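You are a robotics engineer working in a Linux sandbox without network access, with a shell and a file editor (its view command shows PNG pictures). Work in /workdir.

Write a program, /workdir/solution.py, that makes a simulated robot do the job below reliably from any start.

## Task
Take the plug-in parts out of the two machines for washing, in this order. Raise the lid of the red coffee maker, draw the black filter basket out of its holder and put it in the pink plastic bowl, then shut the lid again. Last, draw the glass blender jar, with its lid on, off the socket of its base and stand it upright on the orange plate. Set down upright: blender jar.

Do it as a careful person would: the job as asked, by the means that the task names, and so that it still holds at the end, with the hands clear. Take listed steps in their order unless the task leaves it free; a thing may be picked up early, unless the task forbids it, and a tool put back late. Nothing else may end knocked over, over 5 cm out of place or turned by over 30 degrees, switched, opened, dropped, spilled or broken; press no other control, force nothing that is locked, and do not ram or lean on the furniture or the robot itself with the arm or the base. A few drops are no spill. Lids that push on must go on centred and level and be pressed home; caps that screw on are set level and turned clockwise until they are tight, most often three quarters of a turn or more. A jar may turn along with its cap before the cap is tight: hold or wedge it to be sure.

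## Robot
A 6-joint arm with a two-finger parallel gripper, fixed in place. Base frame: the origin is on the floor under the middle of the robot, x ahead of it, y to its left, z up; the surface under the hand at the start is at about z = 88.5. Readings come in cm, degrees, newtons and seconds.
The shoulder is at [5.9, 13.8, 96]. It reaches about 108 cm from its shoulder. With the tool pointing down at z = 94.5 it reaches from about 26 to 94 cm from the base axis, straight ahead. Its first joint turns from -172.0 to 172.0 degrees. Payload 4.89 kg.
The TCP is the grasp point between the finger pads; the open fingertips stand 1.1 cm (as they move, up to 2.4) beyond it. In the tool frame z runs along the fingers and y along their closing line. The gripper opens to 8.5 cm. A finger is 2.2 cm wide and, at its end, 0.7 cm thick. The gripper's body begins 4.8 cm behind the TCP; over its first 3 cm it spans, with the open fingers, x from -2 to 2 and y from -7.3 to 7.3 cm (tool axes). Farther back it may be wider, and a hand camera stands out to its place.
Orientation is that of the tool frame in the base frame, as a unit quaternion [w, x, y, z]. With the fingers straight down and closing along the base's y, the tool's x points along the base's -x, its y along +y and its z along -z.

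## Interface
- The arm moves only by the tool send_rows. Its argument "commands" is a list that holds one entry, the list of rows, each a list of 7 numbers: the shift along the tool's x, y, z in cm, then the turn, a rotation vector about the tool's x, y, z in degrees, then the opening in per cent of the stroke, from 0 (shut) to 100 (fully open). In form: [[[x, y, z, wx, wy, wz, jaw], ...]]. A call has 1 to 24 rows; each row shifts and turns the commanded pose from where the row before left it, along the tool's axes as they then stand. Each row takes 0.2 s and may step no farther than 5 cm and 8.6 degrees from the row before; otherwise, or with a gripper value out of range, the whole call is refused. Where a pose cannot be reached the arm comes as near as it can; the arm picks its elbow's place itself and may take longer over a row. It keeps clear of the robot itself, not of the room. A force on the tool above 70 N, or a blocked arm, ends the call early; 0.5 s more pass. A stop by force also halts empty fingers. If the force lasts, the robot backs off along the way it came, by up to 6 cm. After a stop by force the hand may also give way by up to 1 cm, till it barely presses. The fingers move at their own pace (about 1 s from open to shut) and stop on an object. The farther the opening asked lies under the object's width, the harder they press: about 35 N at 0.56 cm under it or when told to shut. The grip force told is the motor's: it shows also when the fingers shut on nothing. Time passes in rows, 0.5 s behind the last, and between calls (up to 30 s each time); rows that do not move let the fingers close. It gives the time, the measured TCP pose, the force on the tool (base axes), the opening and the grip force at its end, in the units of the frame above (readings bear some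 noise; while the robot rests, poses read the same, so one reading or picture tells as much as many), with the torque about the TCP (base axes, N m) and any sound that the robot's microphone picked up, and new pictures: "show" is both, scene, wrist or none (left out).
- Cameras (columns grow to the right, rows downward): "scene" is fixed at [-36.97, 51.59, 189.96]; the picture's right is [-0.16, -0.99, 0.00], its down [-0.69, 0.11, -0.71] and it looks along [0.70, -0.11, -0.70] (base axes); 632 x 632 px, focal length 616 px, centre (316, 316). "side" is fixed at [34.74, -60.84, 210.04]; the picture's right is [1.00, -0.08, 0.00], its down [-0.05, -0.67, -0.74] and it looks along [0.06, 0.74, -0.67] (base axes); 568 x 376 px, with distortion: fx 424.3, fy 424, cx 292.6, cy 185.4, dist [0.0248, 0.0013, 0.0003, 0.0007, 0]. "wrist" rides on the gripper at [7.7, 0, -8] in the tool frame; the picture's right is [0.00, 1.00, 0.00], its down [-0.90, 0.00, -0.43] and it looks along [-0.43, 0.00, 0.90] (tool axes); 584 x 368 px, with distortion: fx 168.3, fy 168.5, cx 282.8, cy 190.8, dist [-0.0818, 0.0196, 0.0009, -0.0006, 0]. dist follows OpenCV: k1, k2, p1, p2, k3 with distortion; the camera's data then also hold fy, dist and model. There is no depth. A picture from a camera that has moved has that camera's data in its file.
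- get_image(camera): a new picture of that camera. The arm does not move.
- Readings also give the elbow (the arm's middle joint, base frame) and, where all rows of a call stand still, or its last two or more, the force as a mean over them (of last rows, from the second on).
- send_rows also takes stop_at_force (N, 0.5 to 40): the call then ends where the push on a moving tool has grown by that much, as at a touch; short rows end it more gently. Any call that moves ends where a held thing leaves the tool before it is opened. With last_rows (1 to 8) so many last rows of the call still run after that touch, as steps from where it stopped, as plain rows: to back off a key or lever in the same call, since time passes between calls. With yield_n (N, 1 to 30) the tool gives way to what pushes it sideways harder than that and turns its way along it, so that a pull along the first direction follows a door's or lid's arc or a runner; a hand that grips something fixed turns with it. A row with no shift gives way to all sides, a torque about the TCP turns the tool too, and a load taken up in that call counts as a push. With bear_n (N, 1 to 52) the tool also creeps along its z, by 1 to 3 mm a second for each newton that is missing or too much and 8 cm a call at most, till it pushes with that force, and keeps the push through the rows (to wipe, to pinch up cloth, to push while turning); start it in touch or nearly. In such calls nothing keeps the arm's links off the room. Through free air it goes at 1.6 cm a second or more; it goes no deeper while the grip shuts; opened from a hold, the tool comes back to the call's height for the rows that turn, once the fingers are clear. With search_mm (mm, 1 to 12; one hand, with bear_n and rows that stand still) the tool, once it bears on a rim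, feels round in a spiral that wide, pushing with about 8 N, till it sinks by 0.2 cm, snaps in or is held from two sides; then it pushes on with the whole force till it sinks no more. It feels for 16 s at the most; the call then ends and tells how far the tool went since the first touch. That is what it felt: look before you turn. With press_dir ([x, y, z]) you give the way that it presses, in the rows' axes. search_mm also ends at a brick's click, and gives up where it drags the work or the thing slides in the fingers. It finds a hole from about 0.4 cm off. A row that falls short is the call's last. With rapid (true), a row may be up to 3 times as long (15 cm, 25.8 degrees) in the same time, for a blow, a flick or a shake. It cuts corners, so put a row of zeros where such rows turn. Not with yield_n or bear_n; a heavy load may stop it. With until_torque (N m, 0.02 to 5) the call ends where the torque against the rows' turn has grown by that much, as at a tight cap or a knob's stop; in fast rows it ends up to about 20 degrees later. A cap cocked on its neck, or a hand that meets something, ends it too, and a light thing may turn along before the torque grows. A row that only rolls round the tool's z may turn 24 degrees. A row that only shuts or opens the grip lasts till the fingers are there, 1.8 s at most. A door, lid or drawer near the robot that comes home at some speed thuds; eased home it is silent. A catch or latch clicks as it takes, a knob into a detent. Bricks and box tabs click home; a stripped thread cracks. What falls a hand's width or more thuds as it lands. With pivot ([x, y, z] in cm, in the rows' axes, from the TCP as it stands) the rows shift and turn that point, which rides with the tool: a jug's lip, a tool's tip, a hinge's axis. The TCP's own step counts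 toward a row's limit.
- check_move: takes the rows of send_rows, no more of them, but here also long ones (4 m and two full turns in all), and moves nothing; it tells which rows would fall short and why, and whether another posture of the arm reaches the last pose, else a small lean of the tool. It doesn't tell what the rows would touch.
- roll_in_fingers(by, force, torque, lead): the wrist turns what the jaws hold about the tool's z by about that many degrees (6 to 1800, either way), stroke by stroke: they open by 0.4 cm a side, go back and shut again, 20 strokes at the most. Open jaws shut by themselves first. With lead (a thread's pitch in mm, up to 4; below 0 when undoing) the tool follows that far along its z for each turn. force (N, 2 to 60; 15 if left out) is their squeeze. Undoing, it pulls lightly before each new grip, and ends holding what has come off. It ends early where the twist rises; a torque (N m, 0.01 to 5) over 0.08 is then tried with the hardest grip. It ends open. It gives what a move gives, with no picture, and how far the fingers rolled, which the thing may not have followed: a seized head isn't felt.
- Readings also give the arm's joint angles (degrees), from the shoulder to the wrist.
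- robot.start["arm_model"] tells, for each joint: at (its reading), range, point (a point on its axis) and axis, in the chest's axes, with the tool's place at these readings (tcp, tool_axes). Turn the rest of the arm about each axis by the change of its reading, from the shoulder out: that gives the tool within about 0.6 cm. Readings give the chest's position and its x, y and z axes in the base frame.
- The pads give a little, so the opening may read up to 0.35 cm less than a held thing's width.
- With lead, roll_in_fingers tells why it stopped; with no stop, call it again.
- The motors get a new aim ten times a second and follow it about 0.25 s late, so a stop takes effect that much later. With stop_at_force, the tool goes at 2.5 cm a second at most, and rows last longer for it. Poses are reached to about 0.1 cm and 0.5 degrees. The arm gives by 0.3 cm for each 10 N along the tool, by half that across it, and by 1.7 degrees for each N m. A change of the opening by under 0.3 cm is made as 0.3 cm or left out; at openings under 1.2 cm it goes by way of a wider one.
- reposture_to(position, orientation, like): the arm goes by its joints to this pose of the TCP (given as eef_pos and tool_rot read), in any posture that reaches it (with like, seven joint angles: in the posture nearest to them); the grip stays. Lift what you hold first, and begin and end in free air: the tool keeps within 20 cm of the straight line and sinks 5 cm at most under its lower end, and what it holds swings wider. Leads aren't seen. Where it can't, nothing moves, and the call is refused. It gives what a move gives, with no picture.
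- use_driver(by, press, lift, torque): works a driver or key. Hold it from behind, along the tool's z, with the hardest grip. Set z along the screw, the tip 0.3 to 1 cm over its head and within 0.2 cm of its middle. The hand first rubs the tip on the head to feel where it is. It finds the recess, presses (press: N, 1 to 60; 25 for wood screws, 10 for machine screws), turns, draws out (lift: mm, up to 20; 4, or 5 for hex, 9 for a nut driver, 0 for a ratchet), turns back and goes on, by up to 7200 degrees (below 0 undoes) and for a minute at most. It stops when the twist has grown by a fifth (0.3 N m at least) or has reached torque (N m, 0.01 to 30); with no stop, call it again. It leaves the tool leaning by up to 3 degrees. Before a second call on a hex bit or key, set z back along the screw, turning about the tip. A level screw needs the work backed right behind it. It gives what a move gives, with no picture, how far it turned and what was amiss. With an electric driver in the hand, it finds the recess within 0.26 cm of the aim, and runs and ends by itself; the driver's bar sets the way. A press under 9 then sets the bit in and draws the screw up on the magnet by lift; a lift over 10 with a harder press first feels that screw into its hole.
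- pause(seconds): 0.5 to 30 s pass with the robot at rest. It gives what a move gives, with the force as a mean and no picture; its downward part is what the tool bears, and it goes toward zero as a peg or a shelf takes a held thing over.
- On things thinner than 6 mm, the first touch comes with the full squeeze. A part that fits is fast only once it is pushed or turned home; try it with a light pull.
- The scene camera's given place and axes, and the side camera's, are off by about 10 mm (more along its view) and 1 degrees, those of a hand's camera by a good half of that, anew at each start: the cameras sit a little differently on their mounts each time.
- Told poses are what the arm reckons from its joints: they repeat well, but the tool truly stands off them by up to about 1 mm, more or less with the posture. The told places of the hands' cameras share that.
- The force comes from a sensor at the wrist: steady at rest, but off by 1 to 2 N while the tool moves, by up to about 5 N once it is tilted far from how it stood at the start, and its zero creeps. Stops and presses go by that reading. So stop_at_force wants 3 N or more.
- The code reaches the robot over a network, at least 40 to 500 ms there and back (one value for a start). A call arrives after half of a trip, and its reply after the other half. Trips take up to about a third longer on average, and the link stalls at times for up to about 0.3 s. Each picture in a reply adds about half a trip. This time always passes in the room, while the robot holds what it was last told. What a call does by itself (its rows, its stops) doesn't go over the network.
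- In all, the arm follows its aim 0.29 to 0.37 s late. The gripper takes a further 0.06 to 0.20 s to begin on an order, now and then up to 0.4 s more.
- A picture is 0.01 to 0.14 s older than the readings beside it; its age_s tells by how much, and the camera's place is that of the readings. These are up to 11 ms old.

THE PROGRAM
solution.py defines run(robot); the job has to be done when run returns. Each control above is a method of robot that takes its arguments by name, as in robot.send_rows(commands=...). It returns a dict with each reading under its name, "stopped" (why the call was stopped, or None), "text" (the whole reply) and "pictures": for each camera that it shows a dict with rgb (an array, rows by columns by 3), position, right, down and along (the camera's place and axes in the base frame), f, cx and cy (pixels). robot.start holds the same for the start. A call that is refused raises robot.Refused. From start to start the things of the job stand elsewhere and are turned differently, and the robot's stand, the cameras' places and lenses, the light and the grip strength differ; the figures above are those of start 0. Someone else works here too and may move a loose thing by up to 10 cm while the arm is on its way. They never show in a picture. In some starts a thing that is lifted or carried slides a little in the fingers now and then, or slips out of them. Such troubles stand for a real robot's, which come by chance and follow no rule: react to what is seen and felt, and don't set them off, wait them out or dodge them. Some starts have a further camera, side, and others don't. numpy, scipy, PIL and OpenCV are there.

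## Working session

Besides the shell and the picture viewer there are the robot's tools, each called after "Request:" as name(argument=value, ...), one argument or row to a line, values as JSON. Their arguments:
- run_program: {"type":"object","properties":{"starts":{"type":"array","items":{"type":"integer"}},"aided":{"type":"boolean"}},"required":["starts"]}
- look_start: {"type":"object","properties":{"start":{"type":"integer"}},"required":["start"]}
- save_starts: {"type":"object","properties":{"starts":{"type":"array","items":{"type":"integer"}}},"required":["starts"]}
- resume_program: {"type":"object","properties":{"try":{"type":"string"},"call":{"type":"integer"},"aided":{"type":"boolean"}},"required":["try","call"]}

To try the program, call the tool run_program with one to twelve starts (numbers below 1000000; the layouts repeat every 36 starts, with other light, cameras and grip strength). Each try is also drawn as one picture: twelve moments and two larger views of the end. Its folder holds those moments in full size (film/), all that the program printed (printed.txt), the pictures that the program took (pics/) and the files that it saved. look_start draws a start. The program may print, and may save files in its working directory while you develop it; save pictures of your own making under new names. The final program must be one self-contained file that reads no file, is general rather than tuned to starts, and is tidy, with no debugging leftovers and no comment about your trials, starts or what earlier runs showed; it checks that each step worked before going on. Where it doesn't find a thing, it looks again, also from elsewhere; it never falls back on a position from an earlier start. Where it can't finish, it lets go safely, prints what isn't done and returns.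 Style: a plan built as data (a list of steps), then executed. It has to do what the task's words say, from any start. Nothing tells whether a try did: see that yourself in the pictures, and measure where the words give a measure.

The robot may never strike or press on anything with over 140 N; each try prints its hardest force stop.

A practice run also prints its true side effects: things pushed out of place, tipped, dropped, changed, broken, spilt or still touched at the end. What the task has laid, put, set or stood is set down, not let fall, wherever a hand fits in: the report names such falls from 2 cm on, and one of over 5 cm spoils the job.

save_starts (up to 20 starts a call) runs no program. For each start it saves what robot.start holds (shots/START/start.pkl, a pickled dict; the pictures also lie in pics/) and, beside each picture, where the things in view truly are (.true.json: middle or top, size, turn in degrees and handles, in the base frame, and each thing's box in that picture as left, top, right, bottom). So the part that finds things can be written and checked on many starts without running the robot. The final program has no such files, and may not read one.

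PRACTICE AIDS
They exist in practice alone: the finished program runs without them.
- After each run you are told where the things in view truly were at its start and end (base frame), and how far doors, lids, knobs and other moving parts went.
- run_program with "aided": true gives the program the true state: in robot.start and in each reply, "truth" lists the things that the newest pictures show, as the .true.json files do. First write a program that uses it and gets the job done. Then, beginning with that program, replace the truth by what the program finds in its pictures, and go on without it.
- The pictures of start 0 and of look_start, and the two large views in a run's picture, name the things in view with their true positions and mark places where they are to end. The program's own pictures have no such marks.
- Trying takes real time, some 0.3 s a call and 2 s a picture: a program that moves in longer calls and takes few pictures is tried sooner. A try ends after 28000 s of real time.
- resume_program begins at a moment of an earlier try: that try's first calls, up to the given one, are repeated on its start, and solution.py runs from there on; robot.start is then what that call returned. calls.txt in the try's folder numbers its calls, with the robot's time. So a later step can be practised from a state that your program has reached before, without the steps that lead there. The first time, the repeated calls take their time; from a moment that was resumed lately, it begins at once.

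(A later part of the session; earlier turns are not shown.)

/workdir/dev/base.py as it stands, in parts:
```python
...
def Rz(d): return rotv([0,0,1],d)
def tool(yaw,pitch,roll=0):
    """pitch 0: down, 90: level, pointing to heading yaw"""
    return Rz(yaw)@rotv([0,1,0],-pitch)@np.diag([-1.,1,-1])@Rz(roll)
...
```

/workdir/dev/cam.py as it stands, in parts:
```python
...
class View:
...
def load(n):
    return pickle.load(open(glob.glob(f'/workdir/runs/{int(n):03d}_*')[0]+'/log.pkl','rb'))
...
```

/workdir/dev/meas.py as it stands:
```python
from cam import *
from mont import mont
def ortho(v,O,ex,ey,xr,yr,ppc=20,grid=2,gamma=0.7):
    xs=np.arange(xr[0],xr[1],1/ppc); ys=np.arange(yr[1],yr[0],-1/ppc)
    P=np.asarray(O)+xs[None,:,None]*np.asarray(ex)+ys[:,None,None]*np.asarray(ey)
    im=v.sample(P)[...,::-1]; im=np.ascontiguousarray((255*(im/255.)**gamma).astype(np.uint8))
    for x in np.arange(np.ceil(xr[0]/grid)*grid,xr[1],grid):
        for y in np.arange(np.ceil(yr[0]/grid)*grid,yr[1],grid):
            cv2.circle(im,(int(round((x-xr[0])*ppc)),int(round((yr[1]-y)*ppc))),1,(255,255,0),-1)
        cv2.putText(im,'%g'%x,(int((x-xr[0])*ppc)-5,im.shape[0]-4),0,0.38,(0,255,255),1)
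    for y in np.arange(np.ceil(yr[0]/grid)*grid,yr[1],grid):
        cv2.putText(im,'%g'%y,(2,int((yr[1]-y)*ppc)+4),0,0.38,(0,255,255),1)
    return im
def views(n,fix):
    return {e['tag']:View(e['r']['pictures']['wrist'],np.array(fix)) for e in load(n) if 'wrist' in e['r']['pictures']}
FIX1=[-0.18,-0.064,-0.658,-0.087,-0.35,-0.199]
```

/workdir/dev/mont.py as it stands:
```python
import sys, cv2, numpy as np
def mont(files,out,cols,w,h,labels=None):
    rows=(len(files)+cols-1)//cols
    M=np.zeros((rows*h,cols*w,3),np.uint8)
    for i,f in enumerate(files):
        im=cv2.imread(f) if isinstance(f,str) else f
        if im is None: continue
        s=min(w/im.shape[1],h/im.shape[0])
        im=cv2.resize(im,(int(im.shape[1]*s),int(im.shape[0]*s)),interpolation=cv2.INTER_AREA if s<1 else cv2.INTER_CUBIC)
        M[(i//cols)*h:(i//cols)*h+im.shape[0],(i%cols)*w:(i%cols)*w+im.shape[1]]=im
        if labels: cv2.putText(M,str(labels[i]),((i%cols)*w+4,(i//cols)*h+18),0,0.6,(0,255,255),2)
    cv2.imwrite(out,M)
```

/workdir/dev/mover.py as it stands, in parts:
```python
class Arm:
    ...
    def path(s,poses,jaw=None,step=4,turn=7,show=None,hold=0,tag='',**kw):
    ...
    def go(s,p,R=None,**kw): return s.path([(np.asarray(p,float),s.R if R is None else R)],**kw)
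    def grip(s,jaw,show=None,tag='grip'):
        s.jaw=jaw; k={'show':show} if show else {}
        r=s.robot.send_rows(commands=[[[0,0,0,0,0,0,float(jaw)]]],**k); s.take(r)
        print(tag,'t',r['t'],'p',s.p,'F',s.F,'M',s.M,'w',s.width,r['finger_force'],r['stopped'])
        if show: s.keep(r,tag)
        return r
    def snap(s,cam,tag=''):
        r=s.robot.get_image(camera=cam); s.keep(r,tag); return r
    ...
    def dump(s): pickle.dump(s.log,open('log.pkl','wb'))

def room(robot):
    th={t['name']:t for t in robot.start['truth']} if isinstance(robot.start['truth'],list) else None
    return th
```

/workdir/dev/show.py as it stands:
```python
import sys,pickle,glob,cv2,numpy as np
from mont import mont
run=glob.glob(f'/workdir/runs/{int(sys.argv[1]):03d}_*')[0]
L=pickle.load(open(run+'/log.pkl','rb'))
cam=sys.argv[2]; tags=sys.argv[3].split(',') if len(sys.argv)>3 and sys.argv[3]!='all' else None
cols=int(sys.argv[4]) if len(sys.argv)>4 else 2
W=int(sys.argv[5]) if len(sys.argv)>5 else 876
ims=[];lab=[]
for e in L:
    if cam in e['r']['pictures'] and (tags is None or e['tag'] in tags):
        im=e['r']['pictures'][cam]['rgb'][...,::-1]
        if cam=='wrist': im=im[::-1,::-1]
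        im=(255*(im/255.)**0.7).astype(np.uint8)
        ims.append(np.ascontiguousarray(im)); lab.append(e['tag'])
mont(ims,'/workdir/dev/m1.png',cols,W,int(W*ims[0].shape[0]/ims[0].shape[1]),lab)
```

View /workdir/dev/m1.png

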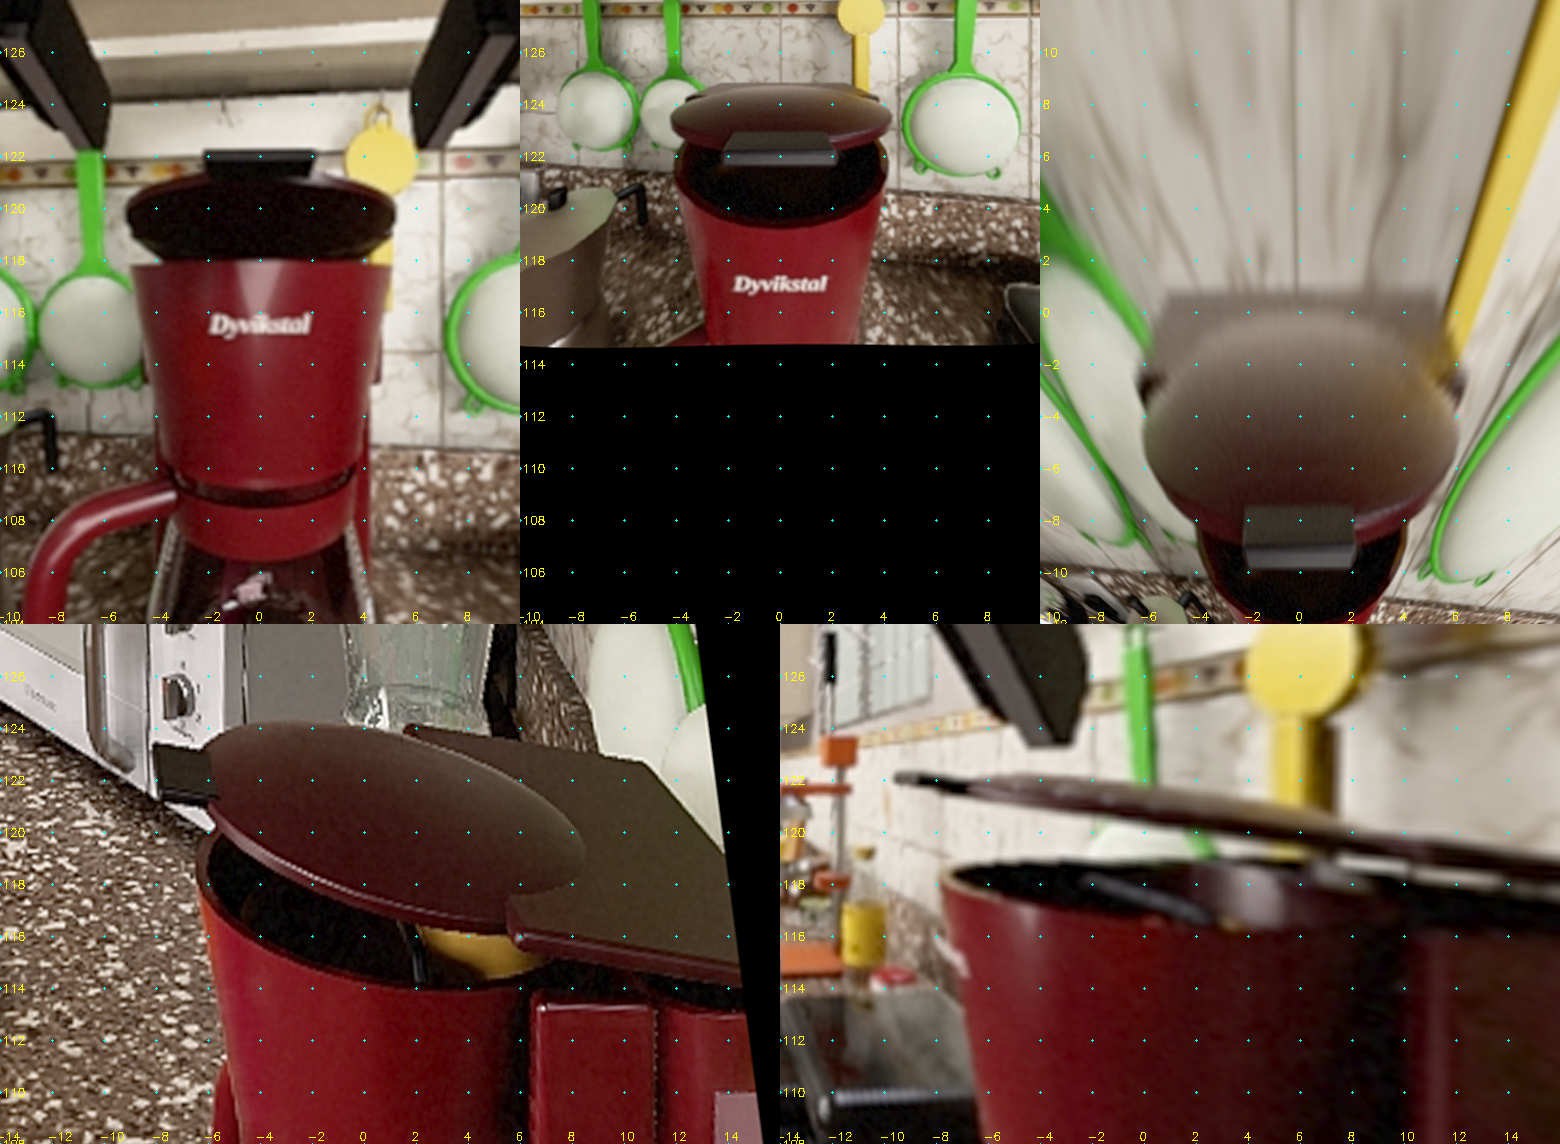

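```bash
cd /workdir/dev; python3 -c "
from meas import *
V=views(4,FIX1)
O=np.array([82.5,-18.5,0])
for t in ['c1','c2','s2','b1','b2','b5','b4']: print(t,V[t].c-O)
r1=[ortho(V[t],O+[12,0,0],[0,-1,0],[0,0,1],(-8,8),(128,152),16) for t in ['c1','c2','s2']]+[ortho(V[t],O+[12,50,0],[0,-1,0],[0,0,1],(-8,8),(128,152),16) for t in ['b1','b4','b5']]
r2=[ortho(V[t],O+[0,0,114],[0,-1,0],[1,0,0],(-80,-48),(-20,20),16) for t in ['b1','b2','b5']]
cv2.imwrite('m1.png',np.vstack([np.hstack(r1),np.hstack(r2)]))
"
```

```text
c1 [-24.858  -2.754 117.376]
c2 [-17.487  -1.992 127.145]
s2 [-34.394  14.913 127.719]
b1 [-25.083  42.388 120.387]
b2 [-17.1    49.333 119.336]
b5 [-19.112  41.246 133.249]
b4 [-18.943  41.515 111.153]
```

View /workdir/dev/m1.png

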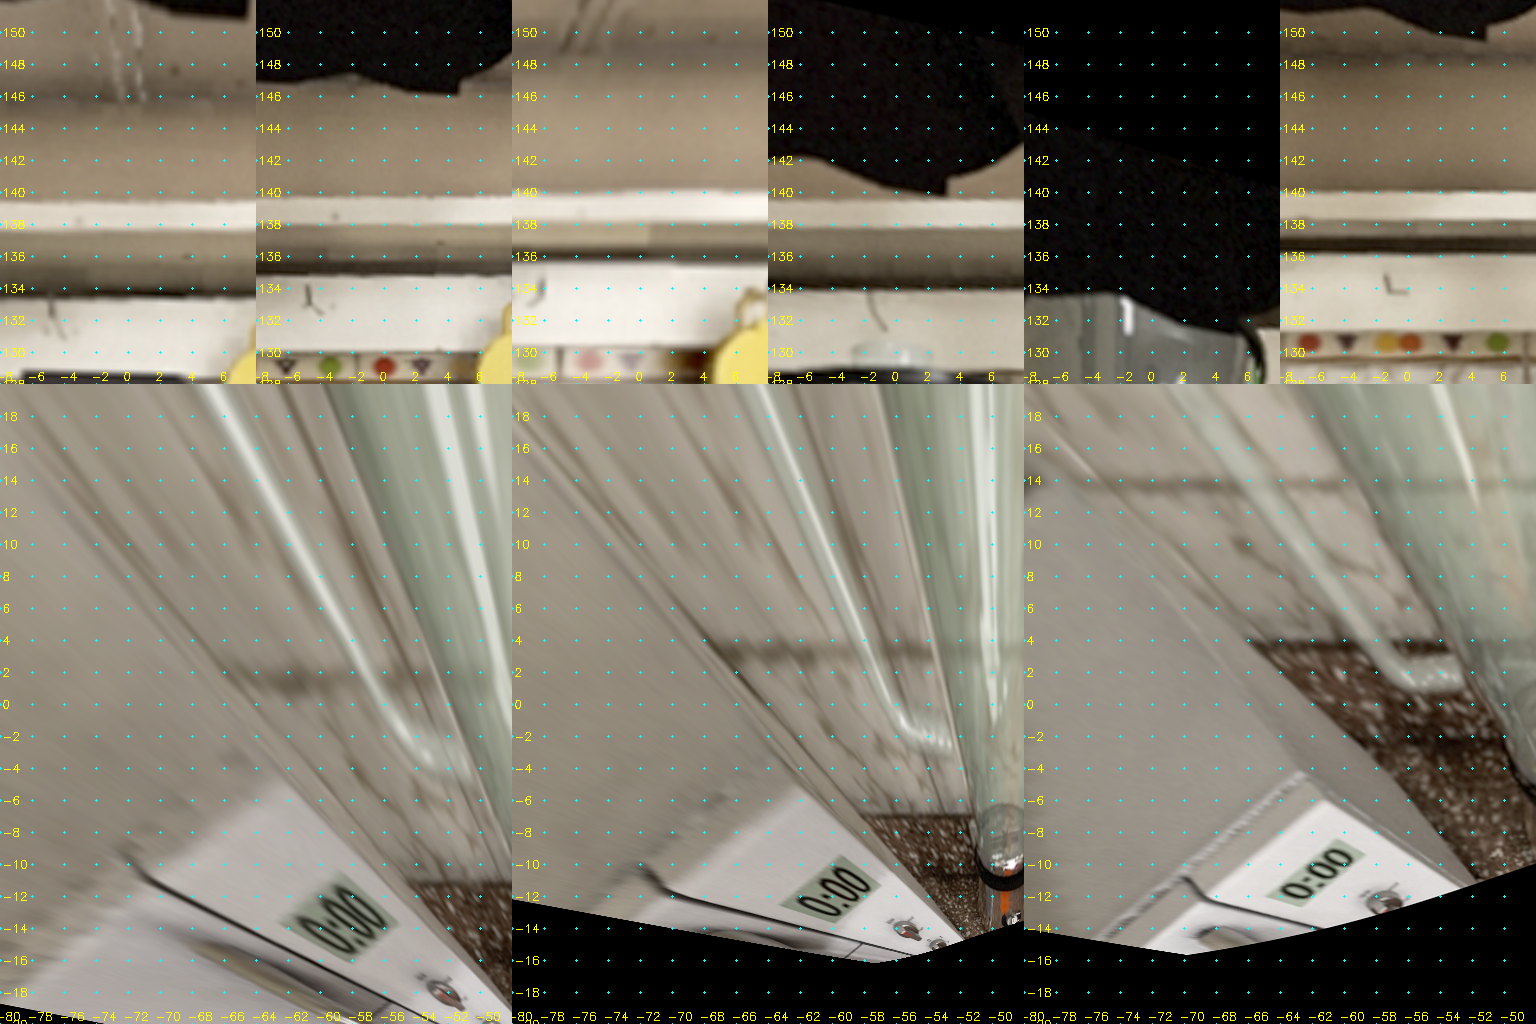

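```bash
cd /workdir/dev; cat > x2.py <<'E'

def lidnow(r):
    return [t['now'] for t in r.get('truth') or [] if t['name']=='coffee maker lid']
def run(robot):
    a=Arm(robot); th=room(robot); O=np.array(th['filter basket']['centre'])*[1,1,0]; yaw=th['filter basket']['yaw']+90
    f=Rz(yaw)[:,0]; l=Rz(yaw)[:,1]; up=np.array([0,0,1.]); H=O+12.46*f+118.8*up
    lid=lambda ang,r,n=0: H+r*(-f*np.cos(np.radians(ang))+up*np.sin(np.radians(ang)))+n*(f*np.sin(np.radians(ang))+up*np.cos(np.radians(ang)))
    try:
        R=tool(yaw-8,80); E=R@[-1.1,0,2.4]
        a.go(a.p*[1,1,0]+[0,0,121],tag='down')
        a.go(lid(7,26,-.3)-E,R,jaw=0,tag='pre',show='wrist')
        a.go(lid(7,19.5,-.3)-E,R,step=1.5,tag='in',show='both')
        for lo,hi in ((7,30),(30,55),(55,80)):
            r=a.path([(lid(x,19.5,-.3)-E,R) for x in np.linspace(lo,hi,11)],step=1.5,tag='up%d'%hi,show='scene'); print(lidnow(r))
            a.go(lid(hi-4,19.5,-.3)-E,R,tag='back'); robot.pause(seconds=2)
            print(lidnow(a.snap('scene','stay%d'%hi)))
        a.go(O-12*f+134*up,tool(yaw,60),jaw=100,show='wrist',tag='v0')
        a.go(O-3*f+127*up,tool(yaw,50),show='wrist',tag='v1')
        a.go(O+1*f+125*up,tool(yaw,42),show='both',tag='v2')
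        a.go(O-3*f+125*up,tool(yaw,45),tag='v2b')
        a.go(O-3*f+125*up,tool(yaw,45,90),jaw=40,show='both',tag='v3')
        a.go(O-2*f+122*up,tool(yaw,32,90),jaw=40,show='both',tag='v4')
    finally: a.dump()
E
cat base.py mover.py x2.py > ../solution.py
```

```text
(no output)
```

Request:
run_program(
  starts=[1],
  aided=true,
)

```text
start 1: the program ran to its end; ended at 38 s after 21 calls; force stops 0; side effects: none; picture: runs/005_start1/film.png
truly, at the start (base frame, cm): coffee maker lid middle [85.6, -18.2, 120.2], turned to 8.8 degrees (shut 0.0, open 82.0); filter basket middle [82.5, -18.5, 113.0], turned -84.0 degrees; plastic bowl middle [53.3, -8.6, 91.8], turned -16.0 degrees; blender jar middle [88.4, 32.3, 113.8], turned 108.0 degrees; plastic plate middle [48.8, 18.6, 89.5], turned -77.0 degrees
truly, at the end (base frame, cm): coffee maker lid middle [93.4, -17.4, 128.1], turned to 80.8 degrees (shut 0.0, open 82.0); filter basket middle [82.5, -18.5, 113.0], turned -84.0 degrees; plastic bowl middle [53.3, -8.6, 91.8], turned -16.0 degrees; blender jar middle [88.4, 32.3, 113.8], turned 108.0 degrees; plastic plate middle [48.8, 18.6, 89.5], turned -77.0 degrees; squeezer arm middle [99.2, -28.3, 124.7], turned to 0.0 degrees (shut 0.0, open 130.0); lime squeezer middle [100.9, -28.3, 124.5], turned 180.0 degrees; coffee carafe middle [80.8, -15.8, 99.6], turned 121.0 degrees; coffee maker middle [84.7, -18.3, 103.3], turned -84.0 degrees; strainer middle [99.5, 2.1, 119.7], turned -90.0 degrees; strainer middle [99.6, -43.5, 118.9], turned -90.0 degrees; coffee maker switch middle [73.8, -17.0, 90.3], slid to -0.0 (shut 0.0, open 0.3); moka pot top middle [88.2, 5.2, 102.9], turned -30.0 degrees; moka pot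 middle [86.5, 6.2, 92.5], turned -30.0 degrees; side plate middle [88.0, 1.5, 156.1], turned 0.0 degrees; strainer middle [99.6, 17.1, 119.1], turned -90.0 degrees
truly, parts that move: coffee maker lid turns from 0 (shut) to 82 (open) degrees: 8.8 at the start, 8.8 to 80.8 on the way, 80.8 at the end; coffee maker switch slides from 0 (shut) to 3 (open) mm: -0 at the start, -0 to -0 on the way, -0 at the end; squeezer arm turns from 0 (shut) to 130 (open) degrees: 0 at the start, 0 to 0 on the way, 0 at the end; sandwich maker lid turns from 0 (shut) to 100 (open) degrees: -0 at the start, -0 to -0 on the way, -0 at the end
 [ -5.8 -23.6  98.4  74.8  90.   -5.8] stop None []
pre t 4.3 p [ 66.58 -19.81 121.08] err [-0.06 -0.    0.08] rot 0.26 F [-1.5 -0.8  0. ] M [0.   0.04 0.03] w 0.0 21.5 q [-46.1   6.3 118.9 201.1  46.8  -9.8] stop None []
in t 6.2 p [ 73.11 -19.1  120.14] err [ 0.06  0.04 -0.07] rot 0.24 F [-1.3 -1.7  0.2] M [0.03 0.09 0.13] w 0.0 21.2 q [-39.5  14.8 110.4 203.   53.1  -7.3] stop None []
up30 t 9.3 p [ 75.37 -18.91 127.64] err [-0.02 -0.02  0.02] rot 0.39 F [-2.  -0.6 -0.8] M [0.   0.1  0.06] w 0.0 21.5 q [-37.5  12.3 101.  191.3  55.   -7.3] stop None []
[30.8]
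back t 10.3 p [ 74.83 -18.95 126.49] err [0.05 0.   0.08] rot 0.18 F [-1.6 -0.8  1.4] M [0.02 0.24 0.02] w 0.0 21.3 q [-38.   12.3 102.9 193.   54.5  -6.9] stop None []
[30.8]
up55 t 16.2 p [ 80.9  -18.33 133.84] err [-0.07 -0.03 -0.09] rot 0.28 F [-1.9 -1.  -1.1] M [0.01 0.08 0.04] w 0.0 21.3 q [-33.3  16.4  86.  180.6  59.1  -6. ] stop None []
[55.5]
back t 17.3 p [ 79.91 -18.38 133.14] err [0.01 0.04 0.04] rot 0.15 F [-1.6 -1.4  0.7] M [0.04 0.16 0.09] w 0.0 21.4 q [-34.   15.4  88.5 182.2  58.5  -6.1] stop None []
[55.5]
up80 t 23.1 p [ 88.66 -17.54 137.22] err [-0.02 -0.05 -0.07] rot 0.55 F [-2.5 -0.7  0.4] M [-0.01  0.07 -0.08] w 0.0 21.2 q [-28.3  25.9  67.9 172.8  64.6  -5.1] stop None []
[80.7]
back t 24.2 p [ 87.4  -17.64 137.08] err [ 0.04 -0.01  0.1 ] rot 0.16 F [-1.7 -0.1 -0.1] M [-0.02  0.03 -0.08] w 0.0 21.6 q [-29.2  24.3  70.5 173.6  63.2  -5. ] stop None []
[80.8]
v0 t 28.9 p [ 70.58 -19.77 133.97] err [ 0.01 -0.02 -0.03] rot 0.31 F [-0.2 -1.3  1.1] M [0.08 0.22 0.09] w 8.51 0.1 q [-42.7   1.7  88.3 139.   49.1 -29.5] stop None []
v1 t 30.4 p [ 79.44 -18.79 126.96] err [-0.08  0.02 -0.04] rot 0.48 F [-1.5 -0.8  0. ] M [ 0.05 -0.06  0.02] w 8.51 0.1 q [-33.8  14.6  77.1 133.7  60.7 -28.6] stop None []
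v2 t 31.7 p [ 83.49 -18.43 124.97] err [-0.   -0.03 -0.03] rot 0.31 F [-1.  -0.2  0.2] M [ 0.02  0.   -0.04] w 8.51 0.1 q [-30.2  21.9  65.8 124.1  66.7 -28.3] stop None []
v2b t 32.8 p [ 79.54 -18.86 125.12] err [ 0.02 -0.05  0.12] rot 0.38 F [-1.4  0.4  0.8] M [-0.07  0.03 -0.12] w 8.51 0.0 q [-32.8  15.8  75.4 129.1  64.1 -29.8] stop None []
v3 t 36.2 p [ 79.56 -18.81 124.87] err [ 0.04  0.   -0.13] rot 0.24 F [-1.9 -0.7  0.4] M [ 0.04 -0.07 -0.01] w 3.38 0.0 q [-33.   15.8  75.7 129.4  63.4  60.2] stop None []
v4 t 37.5 p [ 80.56 -18.71 121.97] err [ 0.05 -0.   -0.03] rot 0.19 F [-0.4 -0.3  0.7] M [ 0.03  0.05 -0.01] w 3.38 0.0 q [-29.9  21.5  64.8 113.   71.8  58.6] stop None []
```

```bash
cd /workdir/dev; python3 show.py 5 wrist v0,v1,v2,v4 2 800
```

```text
(no output)
```

View /workdir/dev/m1.png

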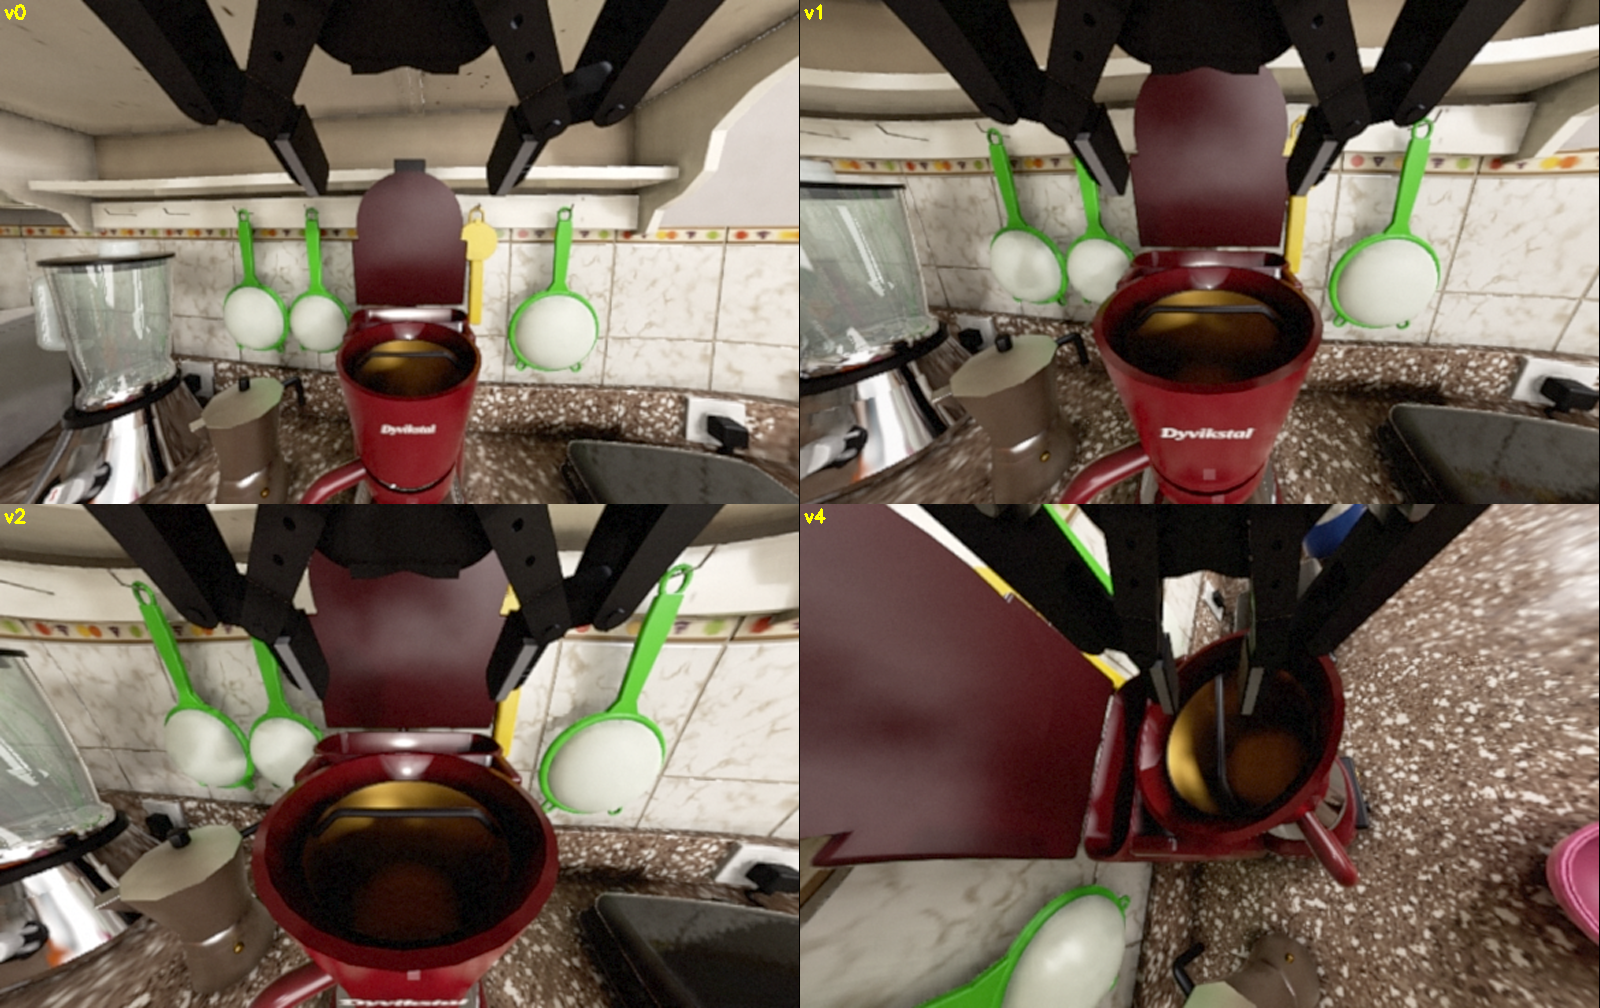

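```bash
cd /workdir/dev; python3 -c "
from meas import *
import json
def sv(s):
    d=pickle.load(open(f'../shots/{s}/start.pkl','rb')); return View(d['pictures']['scene']),d
v,d=sv(1); e=np.array(d['eef_pos'])*[1,1,0]
a=ortho(v,e,[1,0,0],[0,0,1],(-18,12),(118,158),16)
v,d=sv(30); O=np.array([82.5,-18.5,0])
b=ortho(v,O+[-11.6,0,0],[0,-1,0],[0,0,1],(-60,50),(120,160),8,grid=5)
v,d=sv(28); O=np.array([77.5,-13.5,0])
c=ortho(v,O+[-11.6,0,0],[0,-1,0],[0,0,1],(-60,50),(120,160),8,grid=5)
cv2.imwrite('m1.png',np.hstack([a,np.vstack([b,c])]))
"
```

```text
(no output)
```

View /workdir/dev/m1.png

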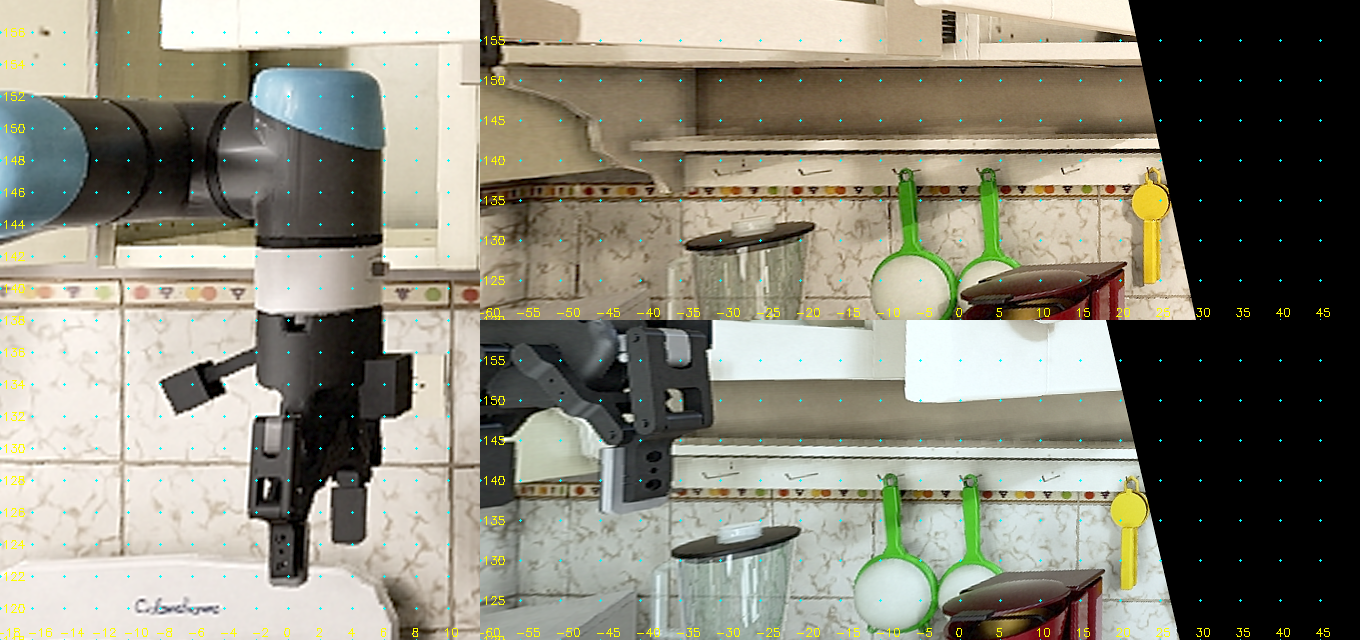

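```bash
cd /workdir/dev; cat > x3.py <<'E'

def tr(r,*names):
    for t in r.get('truth') or []:
        if t['name'] in names: print('   ',{k:v for k,v in t.items() if k in('name','centre','yaw','tilt','now','foot_top_z')})
def run(robot):
    a=Arm(robot); O=np.array([82.5,-18.5,0]); yaw=6
    f=Rz(yaw)[:,0]; l=Rz(yaw)[:,1]; up=np.array([0,0,1.]); H=O+12.46*f+118.8*up
    lid=lambda ang,r,n=0: H+r*(-f*np.cos(np.radians(ang))+up*np.sin(np.radians(ang)))+n*(f*np.sin(np.radians(ang))+up*np.cos(np.radians(ang)))
    try:
        B=O+117.4*up; at=lambda P,R,z:(P-z*R[:,2],R)
        R=tool(yaw,30,90)
        a.go(*at(B,R,5),jaw=28,tag='pre')
        a.go(*at(B,R,1.3),step=1,stop_at_force=6,tag='in',show='both')
        a.grip(0,show='wrist',tag='bgrip')
        r=a.go(*at(B+2*up,R,1.3),step=.5,tag='lift2',show='scene'); tr(r,'filter basket')
        a.go(*at(B+4*up,R,1.3),step=1,tag='lift4')
        R2=tool(yaw,52,90)
        r=a.path([at(B+7*up-1*f,tool(yaw,38,90),1.3),at(B+11.6*up-2.5*f,R2,1.3)],step=1,tag='out',show='both'); tr(r,'filter basket')
        r=a.go(*at(B+11.6*up-17*f,R2,1.3),step=2.5,tag='away',show='both'); tr(r,'filter basket')
        bowl=np.array([53.3,-8.6,0]); R=tool(-20,30,90)
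        r=a.go(*at(bowl+112*up,R,1.3),step=3,tag='over',show='both'); tr(r,'filter basket')
        a.go(*at(bowl+101*up,R,1.3),step=2,tag='low')
        r=a.go(*at(bowl+97*up,R,1.3),step=.3,stop_at_force=3,tag='set',show='both'); tr(r,'filter basket','plastic bowl')
        a.grip(30)
        r=a.go(a.p-6*a.R[:,2],tag='off',show='both'); tr(r,'filter basket','plastic bowl')
        R=tool(yaw,85)
        a.go(O-22*f+128*up,tool(yaw,60),jaw=75,tag='t')
        a.go(*at(lid(80.8,21.1),R,9),tag='pre',show='wrist')
        a.go(*at(lid(80.8,21.1),R,1.2),step=1.5,tag='in',show='both')
        a.grip(47,show='wrist',tag='pinch')
        for hi,lo in ((80.8,55),(55,30),(30,10)):
            r=a.path([at(lid(x,21.1),R,1.2) for x in np.linspace(hi,lo,10)[1:]],step=1.5,tag='dn%d'%lo,show='both'); tr(r,'coffee maker lid')
        a.grip(75); a.go(a.p-4*a.R[:,2],tag='off')
        R=tool(yaw,60); E=R@[1.1,0,2.4]
        a.go(lid(20,26)-E,R,jaw=0,tag='pre'); a.go(lid(16,20)-E,R,tag='above')
        r=a.go(lid(-2,20)-E,R,step=.4,stop_at_force=5,tag='press',show='both'); tr(r,'coffee maker lid'); print(a.p+E)
        r=a.go(lid(20,26)-E,R,tag='off',show='wrist'); tr(r,'coffee maker lid')
        J=np.array([89,30.5,0]); bar=J+9.4*Rz(108)[:,0]+118.5*up
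        R=tool(10,65)
        a.go(O+[-22,25,124],tool(10,65),jaw=36,tag='t')
        a.go(*at(bar,R,9),tag='pre',show='wrist')
        r=a.go(*at(bar,R,0.7),step=.5,stop_at_force=5,tag='in',show='both'); tr(r,'blender jar')
        r=a.grip(0,show='both',tag='jgrip'); tr(r,'blender jar')
        for i in range(4):
            r=a.go(a.p+.7*up,step=.25,hold=2,tag='lift%d'%i,show='scene'); tr(r,'blender jar','blender base')
        r=a.go(a.p+3*up,step=.5,hold=2,tag='lift',show='both'); tr(r,'blender jar','blender base')
        robot.pause(seconds=5); r=a.go(a.p,hold=2,tag='wait',show='both'); tr(r,'blender jar','blender base')
    finally: a.dump()
E
cat base.py mover.py x3.py > ../solution.py; tail -3 ../runs/005_start1/calls.txt
```

```text
19 32.8 s send_rows
20 36.2 s send_rows
21 37.5 s send_rows
```

Request:
resume_program(
  try="005_start1",
  call=21,
  aided=true,
)

```text
start 1: the program ran to its end; ended at 121 s after 36 calls; force stops 0; side effects: blender jar is still touched; picture: runs/006_start1/film.png
truly, at the start (base frame, cm): coffee maker lid middle [85.6, -18.2, 120.2], turned to 8.8 degrees (shut 0.0, open 82.0); filter basket middle [82.5, -18.5, 113.0], turned -84.0 degrees; plastic bowl middle [53.3, -8.6, 91.8], turned -16.0 degrees; blender jar middle [88.4, 32.3, 113.8], turned 108.0 degrees; plastic plate middle [48.8, 18.6, 89.5], turned -77.0 degrees
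truly, at the end (base frame, cm): coffee maker lid middle [85.5, -18.2, 118.7], turned to -0.0 degrees (shut 0.0, open 82.0); filter basket middle [53.3, -8.6, 94.1], turned -110.0 degrees; plastic bowl middle [53.3, -8.6, 91.8], turned -16.0 degrees; blender jar middle [87.6, 32.6, 119.3], turned 105.0 degrees; plastic plate middle [48.8, 18.6, 89.5], turned -77.0 degrees; blender lid middle [88.6, 30.7, 131.9], turned -75.0 degrees; blender rotor middle [87.8, 31.0, 111.0], turned to -0.0 degrees (shut 0.0, open 360.0); microwave power dial middle [72.5, 45.1, 106.3], turned to 0.0 degrees (shut 0.0, open 140.0); strainer middle [99.6, 17.1, 119.1], turned -90.0 degrees; microwave time dial middle [72.5, 45.1, 100.0], turned to -0.0 degrees (shut 0.0, open 240.0); blender base middle [89.0, 30.5, 95.8], turned -72.0 degrees; blender dial middle [81.8, 28.2, 94.9], turned to 0.0 degrees (shut 0.0, open 120.0); microwave start button middle [74.3, 43.9, 93.7], slid to -0.0 (shut 0.0, open 0.3); blender base plug middle [101.8, 35.0, 94.5], turned -90.0 degrees; microwave stop button middle [71.7, 47.1, 93.7], slid to -0.0 (shut 0.0, open 0.3); coffee cup middle [78.6, 38.9, 158.8], turned -110.0 degrees
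truly, parts that move: coffee maker lid turns from 0 (shut) to 82 (open) degrees: 8.8 at the start, -0 to 81 on the way, -0 at the end; coffee maker switch slides from 0 (shut) to 3 (open) mm: -0 at the start, -0 to -0 on the way, -0 at the end; squeezer arm turns from 0 (shut) to 130 (open) degrees: 0 at the start, 0 to 0 on the way, 0 at the end; sandwich maker lid turns from 0 (shut) to 100 (open) degrees: -0 at the start, -0 to -0 on the way, -0 at the end; blender rotor turns from 0 (shut) to 360 (open) degrees: 0 at the start, 0 to 0 on the way, -0 at the end; blender dial turns from 0 (shut) to 120 (open) degrees: 0 at the start, 0 to 0 on the way, 0 at the end; microwave power dial turns from 0 (shut) to 140 (open) degrees: 0 at the start, 0 to 0 on the way, 0 at the end; microwave time dial turns from 0 (shut) to 240 (open) degrees: -0 at the start, -0 to -0 on the way, -0 at the end
ar', 'centre': [88.4, 32.4, 113.8], 'yaw': 108.0, 'tilt': 0, 'foot_top_z': [102.0, 125.6]}
lift0 t 104.8 p [ 85.78  39.21 118.92] err [ 0.16 -0.07 -0.62] rot 0.68 F [ 0.1 -4.9 -9.9] M [0.17 0.05 0.  ] w 1.56 27.4 q [ 20.   35.5  69.8 169.5  99.2   4.4] stop None []
    {'name': 'blender jar', 'centre': [88.5, 32.4, 113.8], 'yaw': 108.0, 'tilt': 1, 'foot_top_z': [102.0, 125.6]}
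    {'name': 'blender base', 'centre': [89.0, 30.5, 95.8], 'yaw': -72.0, 'tilt': 0, 'foot_top_z': [88.5, 103.2]}
lift1 t 106.7 p [ 85.79  39.25 119.67] err [0.01 0.04 0.05] rot 0.25 F [ 1.2 -5.2 -9.6] M [ 0.04  0.14 -0.04] w 1.56 27.9 q [ 20.1  35.3  69.1 168.7  99.4   4.3] stop None []
    {'name': 'blender jar', 'centre': [88.5, 32.4, 114.5], 'yaw': 108.0, 'tilt': 0, 'foot_top_z': [102.7, 126.4]}
    {'name': 'blender base', 'centre': [89.0, 30.5, 95.8], 'yaw': -72.0, 'tilt': 0, 'foot_top_z': [88.5, 103.2]}
lift2 t 108.6 p [ 85.71  39.43 120.75] err [-0.08  0.18  0.38] rot 1.50 F [-1.5 -0.5 -9.9] M [ 0.78  0.15 -0.05] w 1.6 27.6 q [ 20.   34.8  68.3 167.8  98.6   5.3] stop None []
    {'name': 'blender jar', 'centre': [87.9, 32.7, 115.3], 'yaw': 105.0, 'tilt': 3, 'foot_top_z': [103.0, 127.6]}
    {'name': 'blender base', 'centre': [89.0, 30.5, 95.8], 'yaw': -72.0, 'tilt': 0, 'foot_top_z': [88.5, 103.2]}
lift3 t 111.6 p [ 85.48  39.52 121.67] err [-0.23  0.09  0.22] rot 1.36 F [-1.2 -0.9 -9.2] M [0.79 0.25 0.02] w 1.6 27.6 q [ 20.3  34.5  67.8 167.3  99.4   4.3] stop None []
    {'name': 'blender jar', 'centre': [87.7, 32.7, 116.4], 'yaw': 105.0, 'tilt': 2, 'foot_top_z': [104.2, 128.5]}
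    {'name': 'blender base', 'centre': [89.0, 30.5, 95.8], 'yaw': -72.0, 'tilt': 0, 'foot_top_z': [88.5, 103.2]}
lift t 114.0 p [ 85.42  39.48 124.62] err [-0.06 -0.04 -0.05] rot 0.00 F [-1.6 -1.  -9.6] M [0.79 0.18 0.  ] w 1.6 27.7 q [ 20.3  33.6  64.8 163.4  99.4   4.3] stop None []
    {'name': 'blender jar', 'centre': [87.7, 32.6, 119.3], 'yaw': 105.0, 'tilt': 2, 'foot_top_z': [107.2, 131.5]}
    {'name': 'blender base', 'centre': [89.0, 30.5, 95.8], 'yaw': -72.0, 'tilt': 0, 'foot_top_z': [88.5, 103.2]}
wait t 121.3 p [ 85.43  39.47 124.61] err [ 0.01 -0.01 -0.01] rot 0.00 F [-1.6 -1.1 -9.5] M [0.8  0.19 0.01] w 1.6 27.8 q [ 20.3  33.6  64.8 163.4  99.4   4.3] stop None []
    {'name': 'blender jar', 'centre': [87.6, 32.6, 119.3], 'yaw': 105.0, 'tilt': 2, 'foot_top_z': [107.1, 131.5]}
    {'name': 'blender base', 'centre': [89.0, 30.5, 95.8], 'yaw': -72.0, 'tilt': 0, 'foot_top_z': [88.5, 103.2]}
```

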